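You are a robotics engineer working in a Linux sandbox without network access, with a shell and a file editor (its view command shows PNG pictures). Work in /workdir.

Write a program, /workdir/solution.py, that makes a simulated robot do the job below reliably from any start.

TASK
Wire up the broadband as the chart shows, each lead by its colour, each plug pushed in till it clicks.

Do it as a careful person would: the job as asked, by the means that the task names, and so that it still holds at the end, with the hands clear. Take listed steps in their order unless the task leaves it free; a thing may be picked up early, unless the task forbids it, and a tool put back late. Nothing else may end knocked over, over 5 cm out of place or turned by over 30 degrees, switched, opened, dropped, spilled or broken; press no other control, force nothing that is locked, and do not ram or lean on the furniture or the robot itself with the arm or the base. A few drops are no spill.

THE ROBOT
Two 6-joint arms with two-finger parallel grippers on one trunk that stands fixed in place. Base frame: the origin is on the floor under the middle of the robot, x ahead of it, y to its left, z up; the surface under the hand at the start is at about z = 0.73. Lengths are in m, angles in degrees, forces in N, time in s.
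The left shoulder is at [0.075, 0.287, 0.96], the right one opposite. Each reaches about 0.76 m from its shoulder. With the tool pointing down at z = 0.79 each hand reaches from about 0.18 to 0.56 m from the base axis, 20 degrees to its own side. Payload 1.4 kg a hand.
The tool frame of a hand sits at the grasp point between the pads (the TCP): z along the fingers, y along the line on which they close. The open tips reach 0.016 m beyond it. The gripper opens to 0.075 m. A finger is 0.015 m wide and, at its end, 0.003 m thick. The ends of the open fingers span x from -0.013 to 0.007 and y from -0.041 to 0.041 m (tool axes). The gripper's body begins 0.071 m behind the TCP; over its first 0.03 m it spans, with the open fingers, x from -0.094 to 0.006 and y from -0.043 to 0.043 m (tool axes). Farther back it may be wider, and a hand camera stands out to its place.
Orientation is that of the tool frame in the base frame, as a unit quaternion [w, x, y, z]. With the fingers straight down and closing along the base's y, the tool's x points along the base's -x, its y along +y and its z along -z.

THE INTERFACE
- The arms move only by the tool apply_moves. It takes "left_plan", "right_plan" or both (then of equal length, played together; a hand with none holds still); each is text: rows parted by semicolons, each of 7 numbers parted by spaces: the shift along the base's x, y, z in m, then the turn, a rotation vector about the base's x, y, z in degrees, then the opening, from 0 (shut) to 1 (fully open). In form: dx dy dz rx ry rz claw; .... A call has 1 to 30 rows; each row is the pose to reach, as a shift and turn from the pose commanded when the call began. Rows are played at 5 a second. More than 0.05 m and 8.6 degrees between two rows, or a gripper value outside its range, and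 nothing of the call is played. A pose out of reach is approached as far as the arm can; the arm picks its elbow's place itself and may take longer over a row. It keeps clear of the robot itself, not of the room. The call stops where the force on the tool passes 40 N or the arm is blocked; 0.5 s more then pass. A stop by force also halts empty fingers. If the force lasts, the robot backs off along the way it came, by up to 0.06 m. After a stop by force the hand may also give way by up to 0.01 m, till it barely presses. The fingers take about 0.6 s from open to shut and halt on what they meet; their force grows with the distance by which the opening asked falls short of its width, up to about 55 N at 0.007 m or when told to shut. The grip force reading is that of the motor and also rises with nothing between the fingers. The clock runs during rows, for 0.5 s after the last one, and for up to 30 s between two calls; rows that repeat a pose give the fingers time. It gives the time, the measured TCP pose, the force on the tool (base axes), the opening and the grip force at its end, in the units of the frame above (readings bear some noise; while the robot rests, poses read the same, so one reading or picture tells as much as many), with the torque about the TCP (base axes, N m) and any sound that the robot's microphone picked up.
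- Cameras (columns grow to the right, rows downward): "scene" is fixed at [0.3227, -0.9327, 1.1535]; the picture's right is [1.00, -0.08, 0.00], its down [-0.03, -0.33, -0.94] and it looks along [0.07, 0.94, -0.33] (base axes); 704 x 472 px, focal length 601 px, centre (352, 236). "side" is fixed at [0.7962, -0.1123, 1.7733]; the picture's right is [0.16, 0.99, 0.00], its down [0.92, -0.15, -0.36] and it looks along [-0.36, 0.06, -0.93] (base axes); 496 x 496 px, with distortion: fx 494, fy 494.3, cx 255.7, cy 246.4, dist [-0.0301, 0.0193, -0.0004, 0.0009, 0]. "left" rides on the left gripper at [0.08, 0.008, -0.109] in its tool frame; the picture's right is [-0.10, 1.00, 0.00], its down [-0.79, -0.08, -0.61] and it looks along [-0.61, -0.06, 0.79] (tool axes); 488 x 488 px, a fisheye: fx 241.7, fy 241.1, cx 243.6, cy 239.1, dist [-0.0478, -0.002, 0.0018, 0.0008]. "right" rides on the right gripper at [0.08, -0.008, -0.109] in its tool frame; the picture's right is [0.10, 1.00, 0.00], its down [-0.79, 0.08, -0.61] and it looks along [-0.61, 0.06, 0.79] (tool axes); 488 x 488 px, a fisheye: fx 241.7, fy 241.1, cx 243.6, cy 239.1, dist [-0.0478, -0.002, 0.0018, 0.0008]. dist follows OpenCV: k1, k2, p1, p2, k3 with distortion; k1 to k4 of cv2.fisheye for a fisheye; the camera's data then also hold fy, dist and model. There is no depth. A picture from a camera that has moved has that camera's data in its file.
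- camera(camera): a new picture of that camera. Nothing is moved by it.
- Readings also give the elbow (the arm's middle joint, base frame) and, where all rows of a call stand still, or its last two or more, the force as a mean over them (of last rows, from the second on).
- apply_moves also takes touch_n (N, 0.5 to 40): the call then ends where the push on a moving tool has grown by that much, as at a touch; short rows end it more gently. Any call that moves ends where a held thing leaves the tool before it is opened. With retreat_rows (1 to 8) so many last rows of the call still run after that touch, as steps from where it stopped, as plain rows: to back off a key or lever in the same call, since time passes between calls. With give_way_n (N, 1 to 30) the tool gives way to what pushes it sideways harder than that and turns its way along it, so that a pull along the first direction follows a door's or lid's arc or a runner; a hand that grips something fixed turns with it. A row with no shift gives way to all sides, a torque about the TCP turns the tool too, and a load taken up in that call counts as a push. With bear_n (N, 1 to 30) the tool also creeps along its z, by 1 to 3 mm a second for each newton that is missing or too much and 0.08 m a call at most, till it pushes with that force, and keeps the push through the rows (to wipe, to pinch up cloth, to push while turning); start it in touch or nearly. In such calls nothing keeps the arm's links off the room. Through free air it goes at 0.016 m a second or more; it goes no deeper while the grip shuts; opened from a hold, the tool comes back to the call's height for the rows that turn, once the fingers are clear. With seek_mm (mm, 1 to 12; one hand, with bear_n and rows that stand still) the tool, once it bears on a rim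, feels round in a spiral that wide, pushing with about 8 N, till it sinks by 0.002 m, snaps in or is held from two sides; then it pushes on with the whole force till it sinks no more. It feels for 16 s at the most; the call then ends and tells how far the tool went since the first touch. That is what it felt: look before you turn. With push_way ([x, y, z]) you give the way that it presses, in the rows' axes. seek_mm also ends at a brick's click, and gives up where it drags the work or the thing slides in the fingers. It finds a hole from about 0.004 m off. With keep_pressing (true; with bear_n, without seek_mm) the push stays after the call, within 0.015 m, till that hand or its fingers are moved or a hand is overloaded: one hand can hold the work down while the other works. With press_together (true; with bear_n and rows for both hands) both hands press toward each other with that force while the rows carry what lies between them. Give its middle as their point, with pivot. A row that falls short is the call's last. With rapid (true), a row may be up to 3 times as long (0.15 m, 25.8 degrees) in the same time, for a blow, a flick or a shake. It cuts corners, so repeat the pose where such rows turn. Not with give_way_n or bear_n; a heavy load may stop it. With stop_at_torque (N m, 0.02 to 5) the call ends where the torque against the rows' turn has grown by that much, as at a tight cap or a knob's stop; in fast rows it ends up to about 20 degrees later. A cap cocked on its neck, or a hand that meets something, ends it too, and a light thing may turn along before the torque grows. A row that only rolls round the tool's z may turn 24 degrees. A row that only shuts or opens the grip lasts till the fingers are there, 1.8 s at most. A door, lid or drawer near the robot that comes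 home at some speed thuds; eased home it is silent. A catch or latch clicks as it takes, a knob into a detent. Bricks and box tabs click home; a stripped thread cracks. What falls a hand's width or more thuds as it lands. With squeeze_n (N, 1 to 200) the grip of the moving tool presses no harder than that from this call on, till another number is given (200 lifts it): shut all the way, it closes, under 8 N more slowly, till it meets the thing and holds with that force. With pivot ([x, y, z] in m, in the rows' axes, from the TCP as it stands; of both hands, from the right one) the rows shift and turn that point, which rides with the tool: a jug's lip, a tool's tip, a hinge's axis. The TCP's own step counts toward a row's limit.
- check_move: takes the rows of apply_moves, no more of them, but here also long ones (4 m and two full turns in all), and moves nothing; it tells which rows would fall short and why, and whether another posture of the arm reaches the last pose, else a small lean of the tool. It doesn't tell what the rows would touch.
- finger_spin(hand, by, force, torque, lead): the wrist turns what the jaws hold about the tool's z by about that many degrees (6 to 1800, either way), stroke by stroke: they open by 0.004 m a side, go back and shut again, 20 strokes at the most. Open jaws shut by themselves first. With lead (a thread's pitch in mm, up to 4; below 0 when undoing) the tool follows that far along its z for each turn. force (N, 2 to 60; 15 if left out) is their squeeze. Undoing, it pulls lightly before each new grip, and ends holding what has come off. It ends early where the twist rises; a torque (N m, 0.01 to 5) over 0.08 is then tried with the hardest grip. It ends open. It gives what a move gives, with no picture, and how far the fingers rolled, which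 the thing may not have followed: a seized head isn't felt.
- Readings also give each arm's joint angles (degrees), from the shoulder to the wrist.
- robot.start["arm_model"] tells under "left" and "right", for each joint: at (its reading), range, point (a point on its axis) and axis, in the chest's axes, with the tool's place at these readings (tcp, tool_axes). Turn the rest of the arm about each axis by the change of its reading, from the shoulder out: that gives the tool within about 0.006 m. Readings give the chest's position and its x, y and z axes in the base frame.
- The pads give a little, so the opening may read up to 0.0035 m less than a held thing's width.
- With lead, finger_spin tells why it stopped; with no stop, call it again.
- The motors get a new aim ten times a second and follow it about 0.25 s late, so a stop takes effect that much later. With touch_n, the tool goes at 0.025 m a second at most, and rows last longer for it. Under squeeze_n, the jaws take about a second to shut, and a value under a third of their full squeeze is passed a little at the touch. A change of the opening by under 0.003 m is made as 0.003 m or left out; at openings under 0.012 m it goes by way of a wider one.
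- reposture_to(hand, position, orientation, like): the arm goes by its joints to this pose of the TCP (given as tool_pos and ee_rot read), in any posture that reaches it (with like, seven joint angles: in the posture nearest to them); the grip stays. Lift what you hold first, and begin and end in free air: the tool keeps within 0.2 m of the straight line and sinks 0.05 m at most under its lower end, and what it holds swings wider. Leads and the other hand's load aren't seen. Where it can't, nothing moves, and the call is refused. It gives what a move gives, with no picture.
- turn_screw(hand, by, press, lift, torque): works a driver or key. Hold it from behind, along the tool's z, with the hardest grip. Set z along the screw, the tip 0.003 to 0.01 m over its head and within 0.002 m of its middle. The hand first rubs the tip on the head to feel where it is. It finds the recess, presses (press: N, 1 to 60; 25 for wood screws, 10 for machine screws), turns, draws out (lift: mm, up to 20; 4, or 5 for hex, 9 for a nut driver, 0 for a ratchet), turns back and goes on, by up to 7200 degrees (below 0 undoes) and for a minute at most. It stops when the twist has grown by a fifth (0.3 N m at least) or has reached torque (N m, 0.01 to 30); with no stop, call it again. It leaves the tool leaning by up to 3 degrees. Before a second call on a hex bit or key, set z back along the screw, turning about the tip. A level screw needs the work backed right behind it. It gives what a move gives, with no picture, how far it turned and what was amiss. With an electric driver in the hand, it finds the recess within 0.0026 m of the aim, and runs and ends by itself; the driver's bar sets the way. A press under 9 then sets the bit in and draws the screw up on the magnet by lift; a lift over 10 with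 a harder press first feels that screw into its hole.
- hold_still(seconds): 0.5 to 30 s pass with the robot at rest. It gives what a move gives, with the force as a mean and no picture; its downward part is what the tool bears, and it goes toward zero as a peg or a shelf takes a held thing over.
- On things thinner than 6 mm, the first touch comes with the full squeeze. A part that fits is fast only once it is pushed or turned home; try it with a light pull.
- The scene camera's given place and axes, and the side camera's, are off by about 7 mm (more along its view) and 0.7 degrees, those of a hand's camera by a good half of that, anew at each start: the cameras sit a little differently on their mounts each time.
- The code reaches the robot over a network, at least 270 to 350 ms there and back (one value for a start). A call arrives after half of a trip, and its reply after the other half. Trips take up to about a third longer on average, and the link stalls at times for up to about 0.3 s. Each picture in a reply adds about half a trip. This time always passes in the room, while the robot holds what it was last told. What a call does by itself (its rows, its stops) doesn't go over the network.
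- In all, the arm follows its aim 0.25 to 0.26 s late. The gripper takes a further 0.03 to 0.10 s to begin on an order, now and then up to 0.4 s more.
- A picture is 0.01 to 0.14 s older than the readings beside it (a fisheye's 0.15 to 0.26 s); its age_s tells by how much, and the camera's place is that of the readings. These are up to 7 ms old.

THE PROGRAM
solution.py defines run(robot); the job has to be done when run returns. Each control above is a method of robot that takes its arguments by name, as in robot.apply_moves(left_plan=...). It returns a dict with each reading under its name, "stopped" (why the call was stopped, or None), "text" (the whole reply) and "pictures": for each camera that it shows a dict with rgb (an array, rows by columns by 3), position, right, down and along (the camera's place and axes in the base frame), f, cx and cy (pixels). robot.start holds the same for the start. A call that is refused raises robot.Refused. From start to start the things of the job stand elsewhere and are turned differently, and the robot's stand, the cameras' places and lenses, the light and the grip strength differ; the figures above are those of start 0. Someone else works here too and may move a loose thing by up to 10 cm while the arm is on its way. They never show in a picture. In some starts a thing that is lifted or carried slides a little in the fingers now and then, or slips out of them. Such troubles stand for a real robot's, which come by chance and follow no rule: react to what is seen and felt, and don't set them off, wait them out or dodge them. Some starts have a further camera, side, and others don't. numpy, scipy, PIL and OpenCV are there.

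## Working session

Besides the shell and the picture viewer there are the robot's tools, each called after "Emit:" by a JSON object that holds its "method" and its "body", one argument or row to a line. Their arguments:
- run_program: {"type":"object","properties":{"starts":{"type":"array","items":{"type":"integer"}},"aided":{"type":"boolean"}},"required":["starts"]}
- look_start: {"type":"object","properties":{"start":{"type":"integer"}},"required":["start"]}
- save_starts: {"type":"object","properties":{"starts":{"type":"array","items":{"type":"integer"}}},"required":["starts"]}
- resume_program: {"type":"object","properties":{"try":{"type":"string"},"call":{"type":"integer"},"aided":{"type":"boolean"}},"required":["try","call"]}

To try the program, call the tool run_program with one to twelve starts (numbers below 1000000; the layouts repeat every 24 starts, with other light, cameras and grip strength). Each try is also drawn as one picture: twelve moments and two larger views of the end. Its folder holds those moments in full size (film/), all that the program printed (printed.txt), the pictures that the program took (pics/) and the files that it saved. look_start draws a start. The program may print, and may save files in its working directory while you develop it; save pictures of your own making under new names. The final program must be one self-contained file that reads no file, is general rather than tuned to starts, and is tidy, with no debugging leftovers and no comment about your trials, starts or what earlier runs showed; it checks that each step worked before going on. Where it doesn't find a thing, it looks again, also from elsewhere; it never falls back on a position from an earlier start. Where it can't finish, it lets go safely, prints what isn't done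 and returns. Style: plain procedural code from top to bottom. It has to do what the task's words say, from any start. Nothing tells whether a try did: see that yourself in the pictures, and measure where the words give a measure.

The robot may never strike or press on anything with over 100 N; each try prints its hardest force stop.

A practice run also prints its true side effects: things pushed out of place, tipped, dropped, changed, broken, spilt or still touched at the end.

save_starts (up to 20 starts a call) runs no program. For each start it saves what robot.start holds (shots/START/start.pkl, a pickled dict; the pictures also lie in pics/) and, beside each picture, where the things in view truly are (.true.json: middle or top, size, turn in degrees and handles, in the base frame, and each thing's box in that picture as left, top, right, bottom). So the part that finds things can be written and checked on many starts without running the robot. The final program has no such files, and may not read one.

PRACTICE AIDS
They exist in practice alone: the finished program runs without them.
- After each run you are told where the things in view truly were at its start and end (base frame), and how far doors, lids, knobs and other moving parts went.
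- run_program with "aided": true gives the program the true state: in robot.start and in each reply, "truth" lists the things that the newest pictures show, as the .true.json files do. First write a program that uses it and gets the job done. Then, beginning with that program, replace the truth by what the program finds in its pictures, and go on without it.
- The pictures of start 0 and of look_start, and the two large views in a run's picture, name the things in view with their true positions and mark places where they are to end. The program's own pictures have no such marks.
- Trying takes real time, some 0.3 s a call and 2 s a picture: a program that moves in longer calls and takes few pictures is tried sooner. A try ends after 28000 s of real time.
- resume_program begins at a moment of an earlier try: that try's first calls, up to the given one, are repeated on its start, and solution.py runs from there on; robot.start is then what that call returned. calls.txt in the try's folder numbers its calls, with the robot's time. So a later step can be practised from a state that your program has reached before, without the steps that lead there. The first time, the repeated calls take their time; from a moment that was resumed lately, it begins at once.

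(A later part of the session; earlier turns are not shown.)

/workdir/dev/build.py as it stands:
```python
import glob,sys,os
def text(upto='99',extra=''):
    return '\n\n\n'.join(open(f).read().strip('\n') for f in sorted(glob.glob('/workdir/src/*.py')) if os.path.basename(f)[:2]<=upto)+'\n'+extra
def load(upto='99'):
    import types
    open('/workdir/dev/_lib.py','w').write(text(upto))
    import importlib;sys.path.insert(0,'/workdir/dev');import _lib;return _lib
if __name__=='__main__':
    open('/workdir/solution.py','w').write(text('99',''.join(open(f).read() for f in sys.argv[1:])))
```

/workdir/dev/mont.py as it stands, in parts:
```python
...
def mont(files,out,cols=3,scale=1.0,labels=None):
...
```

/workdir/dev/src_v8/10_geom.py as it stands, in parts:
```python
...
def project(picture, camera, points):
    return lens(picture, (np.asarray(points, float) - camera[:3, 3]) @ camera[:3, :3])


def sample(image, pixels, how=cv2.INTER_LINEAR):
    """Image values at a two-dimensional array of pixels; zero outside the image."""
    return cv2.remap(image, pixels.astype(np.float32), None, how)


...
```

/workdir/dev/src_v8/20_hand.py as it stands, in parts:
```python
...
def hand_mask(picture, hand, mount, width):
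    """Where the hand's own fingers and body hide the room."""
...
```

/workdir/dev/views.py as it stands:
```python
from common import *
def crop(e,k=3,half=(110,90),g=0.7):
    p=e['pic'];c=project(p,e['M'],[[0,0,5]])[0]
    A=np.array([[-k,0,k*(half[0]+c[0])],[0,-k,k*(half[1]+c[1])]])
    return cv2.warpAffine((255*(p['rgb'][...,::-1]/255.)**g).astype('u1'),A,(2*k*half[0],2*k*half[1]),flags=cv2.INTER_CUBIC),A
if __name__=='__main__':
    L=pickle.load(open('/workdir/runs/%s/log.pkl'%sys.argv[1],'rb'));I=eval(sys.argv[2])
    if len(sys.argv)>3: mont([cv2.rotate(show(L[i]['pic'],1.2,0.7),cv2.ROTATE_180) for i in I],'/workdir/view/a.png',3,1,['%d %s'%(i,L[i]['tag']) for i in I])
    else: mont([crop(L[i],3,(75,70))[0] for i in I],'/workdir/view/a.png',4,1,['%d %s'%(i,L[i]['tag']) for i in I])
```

View /workdir/runs/031_start101/film.png

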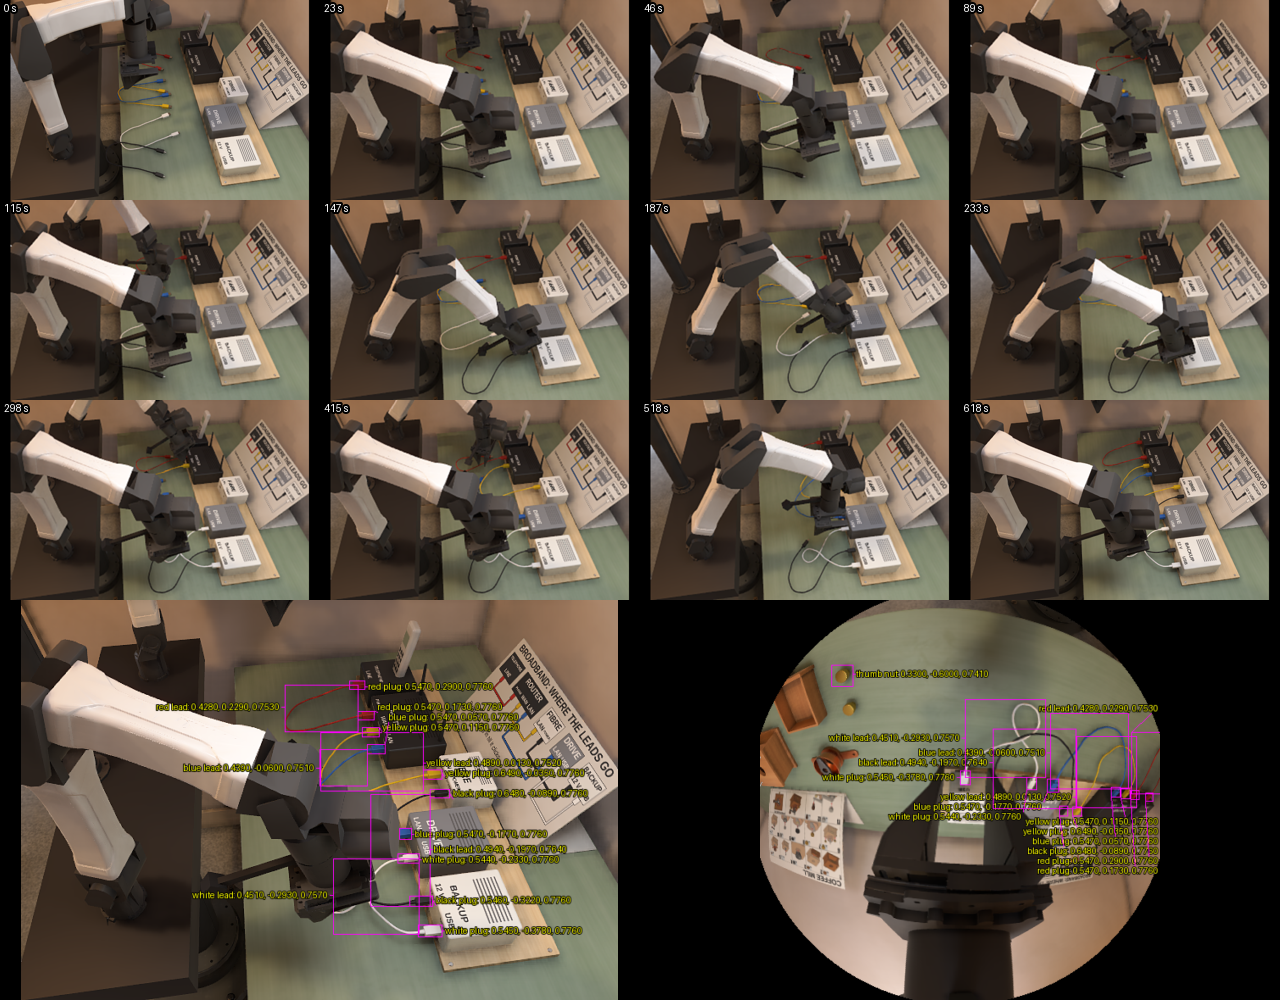

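```bash
cd /workdir; ls shots | tr '\n' ' '; ls shots/1 shots/1/pics; cat dev/mont.py; cat dev/v2.py; ls -d runs/0{19,24,29,30,31}_* | tr '\n' ' '
```

```text
0 1 10 11 12 13 14 15 16 17 18 19 2 20 21 22 23 3 4 5 6 7 8 9 shots/1:
pics
start.pkl

shots/1/pics:
000_left.json
000_left.png
000_left.true.json
000_right.json
000_right.png
000_right.true.json
000_scene.json
000_scene.png
000_scene.true.json
000_side.json
000_side.png
000_side.true.json
import sys,cv2,numpy as np
def mont(files,out,cols=3,scale=1.0,labels=None):
    ims=[cv2.imread(f) if isinstance(f,str) else f for f in files]
    ims=[cv2.resize(i,None,fx=scale,fy=scale,interpolation=cv2.INTER_CUBIC if scale>1 else cv2.INTER_AREA) for i in ims]
    h=max(i.shape[0] for i in ims);w=max(i.shape[1] for i in ims)
    rows=(len(ims)+cols-1)//cols
    M=np.zeros((rows*h,cols*w,3),np.uint8)
    for k,i in enumerate(ims):
        r,c=divmod(k,cols);M[r*h:r*h+i.shape[0],c*w:c*w+i.shape[1]]=i
        t=labels[k] if labels else (files[k][-40:] if isinstance(files[k],str) else str(k))
        cv2.putText(M,t,(c*w+3,r*h+14),0,0.45,(0,255,255),1)
    cv2.imwrite(out,M)
if __name__=='__main__':
    mont(sys.argv[4:],sys.argv[1],int(sys.argv[2]),float(sys.argv[3]))
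from views import *
items=eval(sys.argv[1]);ims=[];labs=[]
for run,I in items:
    L=pickle.load(open('/workdir/runs/%s/log.pkl'%run,'rb'))
    for i in I:
        ims.append(crop(L[i],5,(38,42),1.0)[0] if len(sys.argv)<3 else cv2.rotate(show(L[i]['pic'],1.0,0.7),cv2.ROTATE_180));labs.append('%s %d %s'%(run,i,L[i]['tag']))
mont(ims,'/workdir/view/a.png',4 if len(sys.argv)<3 else 3,1,labs)
runs/019_start24 runs/019_start34 runs/019_start40 runs/019_start41 runs/019_start45 runs/019_start47 runs/024_start49 runs/024_start52 runs/024_start54 runs/024_start55 runs/024_start56 runs/024_start57 runs/029_start59 runs/029_start60 runs/029_start63 runs/029_start66 runs/029_start68 runs/029_start70 runs/030_start61 runs/030_start62 runs/030_start67 runs/030_start74 runs/030_start75 runs/030_start77 runs/030_start78 runs/030_start79 runs/031_start101 runs/031_start103 runs/031_start104 runs/031_start105 runs/031_start110 runs/031_start111 
```

```bash
cd /workdir/dev; cat > t_chart.py <<'E'
import pickle,glob,numpy as np,cv2
import build;L_=build.load();globals().update(vars(L_))
from mont import mont
runs={}
for d in sorted(glob.glob('../runs/0[123]*_start*')):
    n=int(d.split('/')[-1][:3]);s=int(d.split('start')[1])
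    if n in(19,24,29,30,31): runs[s%24]=d
print(sorted(runs))
ims=[];labs=[]
for k in sorted(runs):
    L=pickle.load(open(runs[k]+'/log.pkl','rb'))
    best=None
    u,v=np.meshgrid(np.linspace(230,-230,400),np.linspace(290,-10,260))
    P=np.stack([215+v*0.45,u,v*0.9],-1)
    for e in L:
        if e.get('n',0)<6: continue
        px=project(e['pic'],e['T'],P[::20,::20])
        r=np.linalg.norm(px-[244,240],axis=-1)
        hidden=hand_mask(e['pic'],e['h'],e['M'],e['w'])
        ok=(r<235)&(sample(hidden.astype('f4'),px)<0.1)
        area=np.linalg.norm(px[0,0]-px[-1,-1])
        sc=ok.mean()**3*area
        if best is None or sc>best[0]: best=(sc,e)
    e=best[1]
    im=(255*(sample(e['pic']['rgb'].astype('f4'),project(e['pic'],e['T'],P))/255)**0.7).astype('u1')[...,::-1].copy()
    ims.append(im);labs.append(str(k))
mont(ims,'../view/a.png',4,1,labs)
E
python t_chart.py
```

```text
[0, 1, 2, 3, 4, 5, 6, 7, 8, 9, 10, 11, 12, 13, 14, 15, 16, 17, 18, 19, 20, 21, 22, 23]Traceback (most recent call last):
  File "/workdir/dev/t_chart.py", line 19, in <module>
    hidden=hand_mask(e['pic'],e['h'],e['M'],e['w'])
  File "/workdir/dev/_lib.py", line 312, in hand_mask
    mask = np.zeros(picture['grey'].shape, np.uint8)
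                    ~~~~~~~^^^^^^^^
KeyError: 'grey'
```

View /workdir/view/a.png

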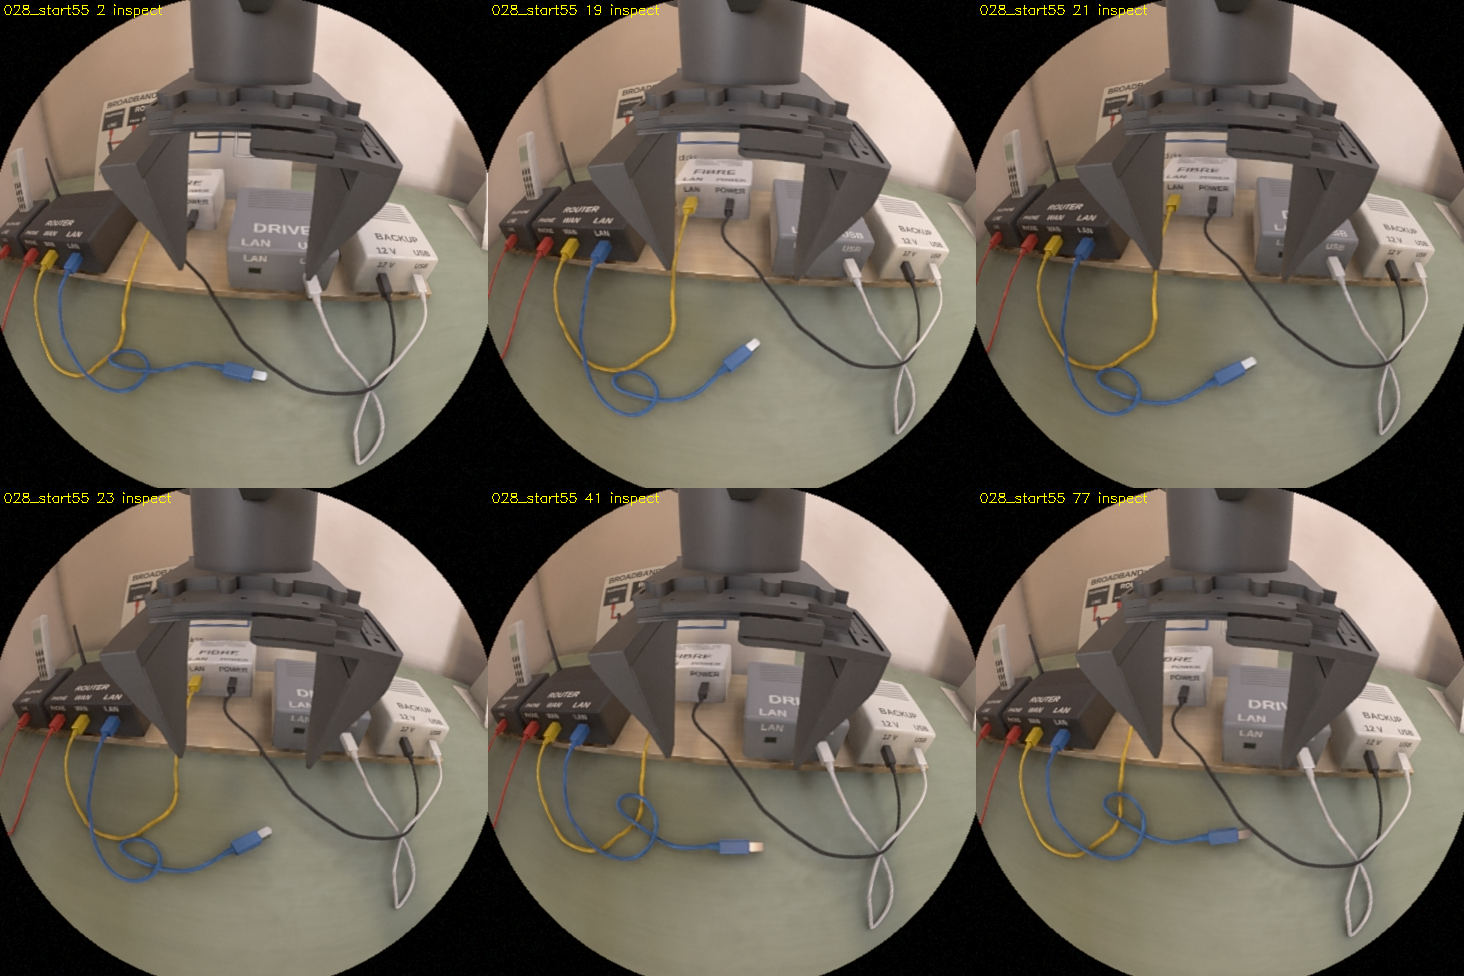

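```bash
cd /workdir/dev; cat > t_chart.py <<'E'
import cv2,numpy as np
from mont import mont
ims=[];labs=[]
for k in range(24):
    im=cv2.imread('../shots/%d/pics/000_scene.png'%k)
    c=im[10:330,500:704]
    c=(255*(c/ max(np.percentile(c,99),1))).clip(0,255).astype('u1')
    ims.append(c);labs.append(str(k))
mont(ims[:12],'../view/a.png',6,1.6,labs[:12])
mont(ims[12:],'../view/b.png',6,1.6,labs[12:])
E
python t_chart.py
```

```text
(no output)
```

View /workdir/view/a.png

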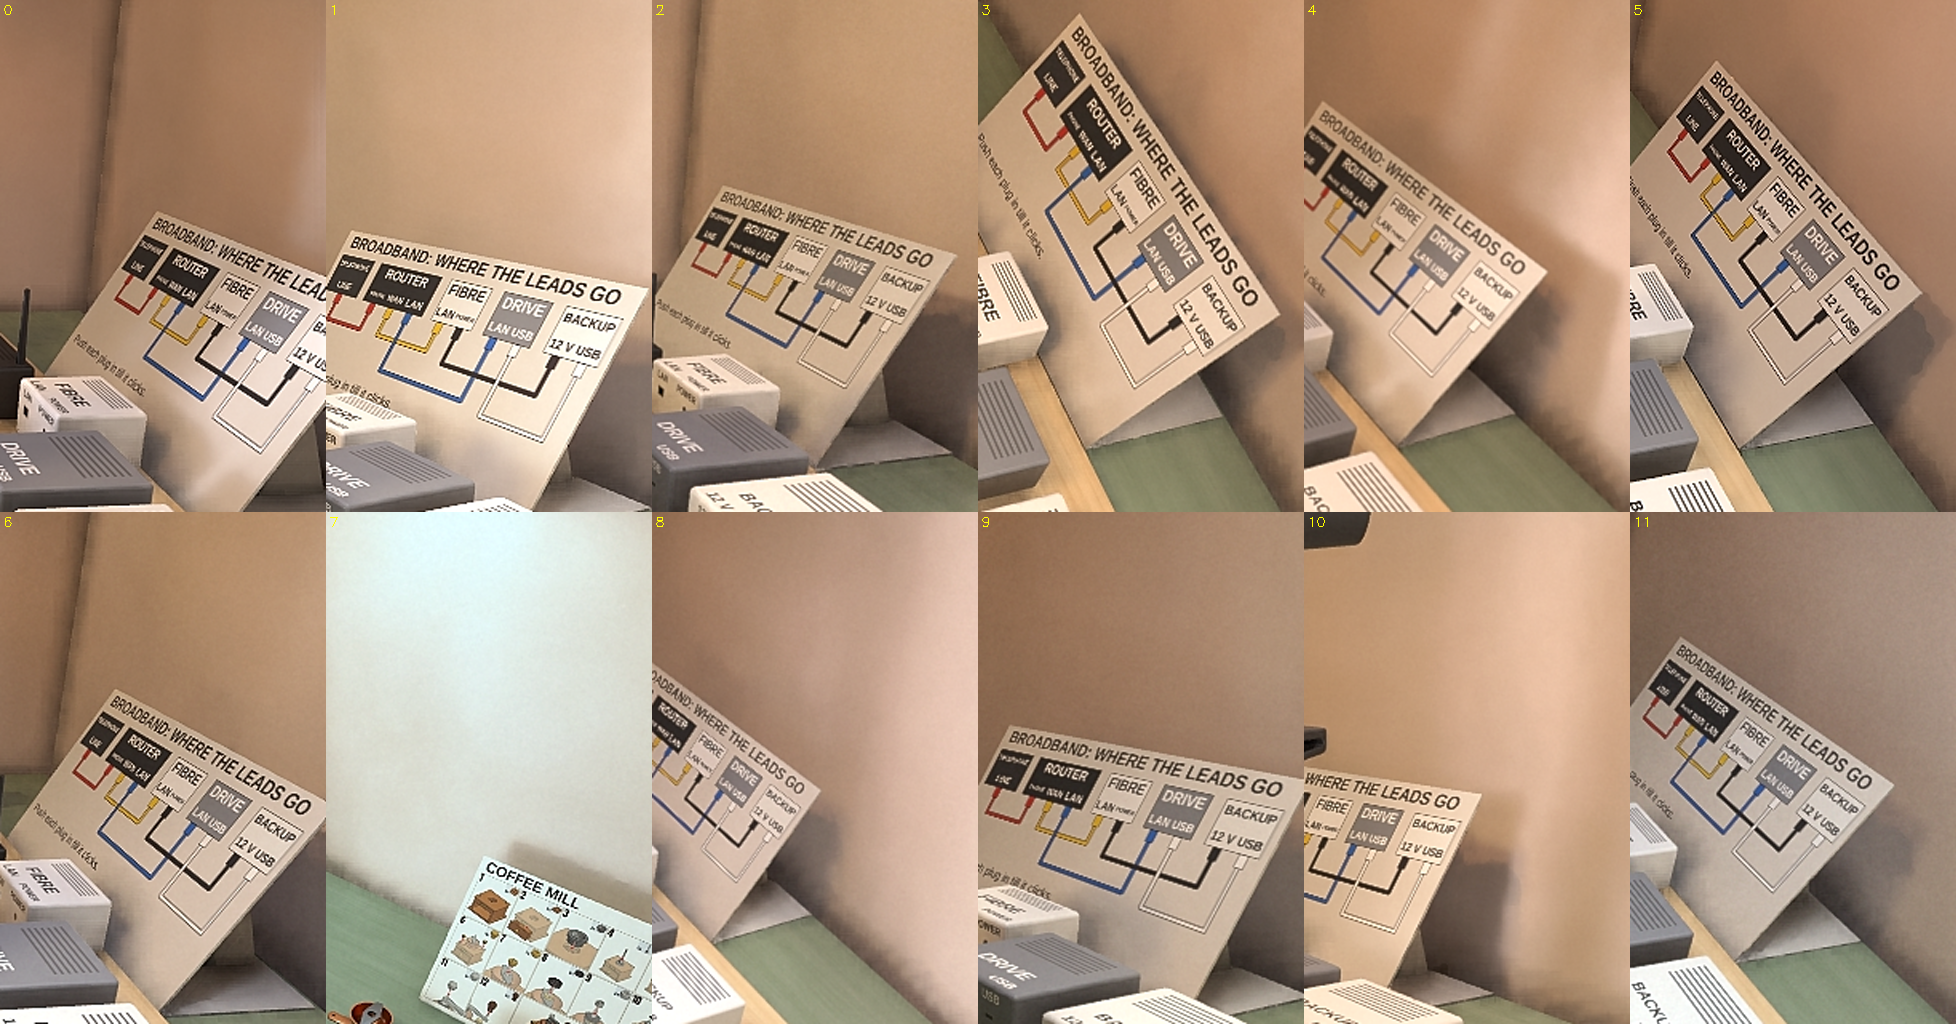

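View /workdir/view/b.png

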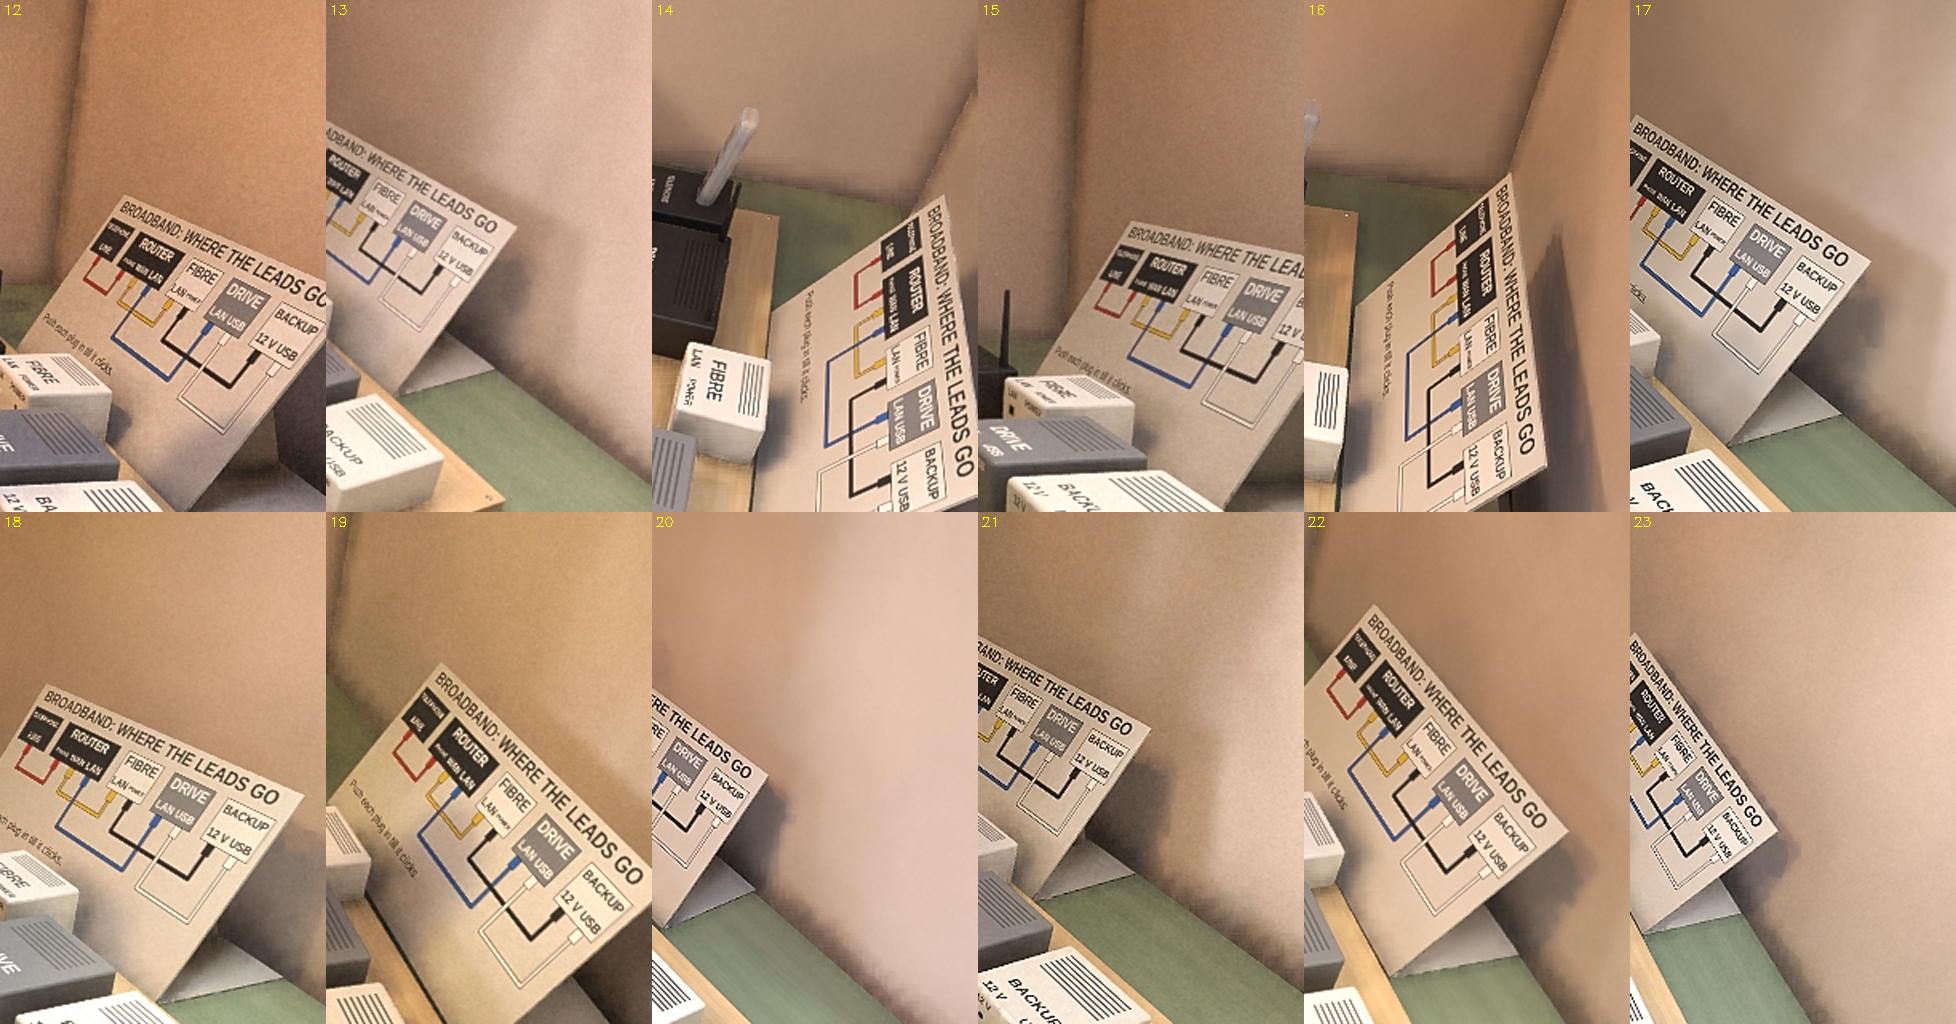

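```bash
cd /workdir/dev; python mont.py ../view/a.png 3 0.95 ../shots/{7,8,10,13,20,21}/pics/000_scene.png
```

```text
(no output)
```

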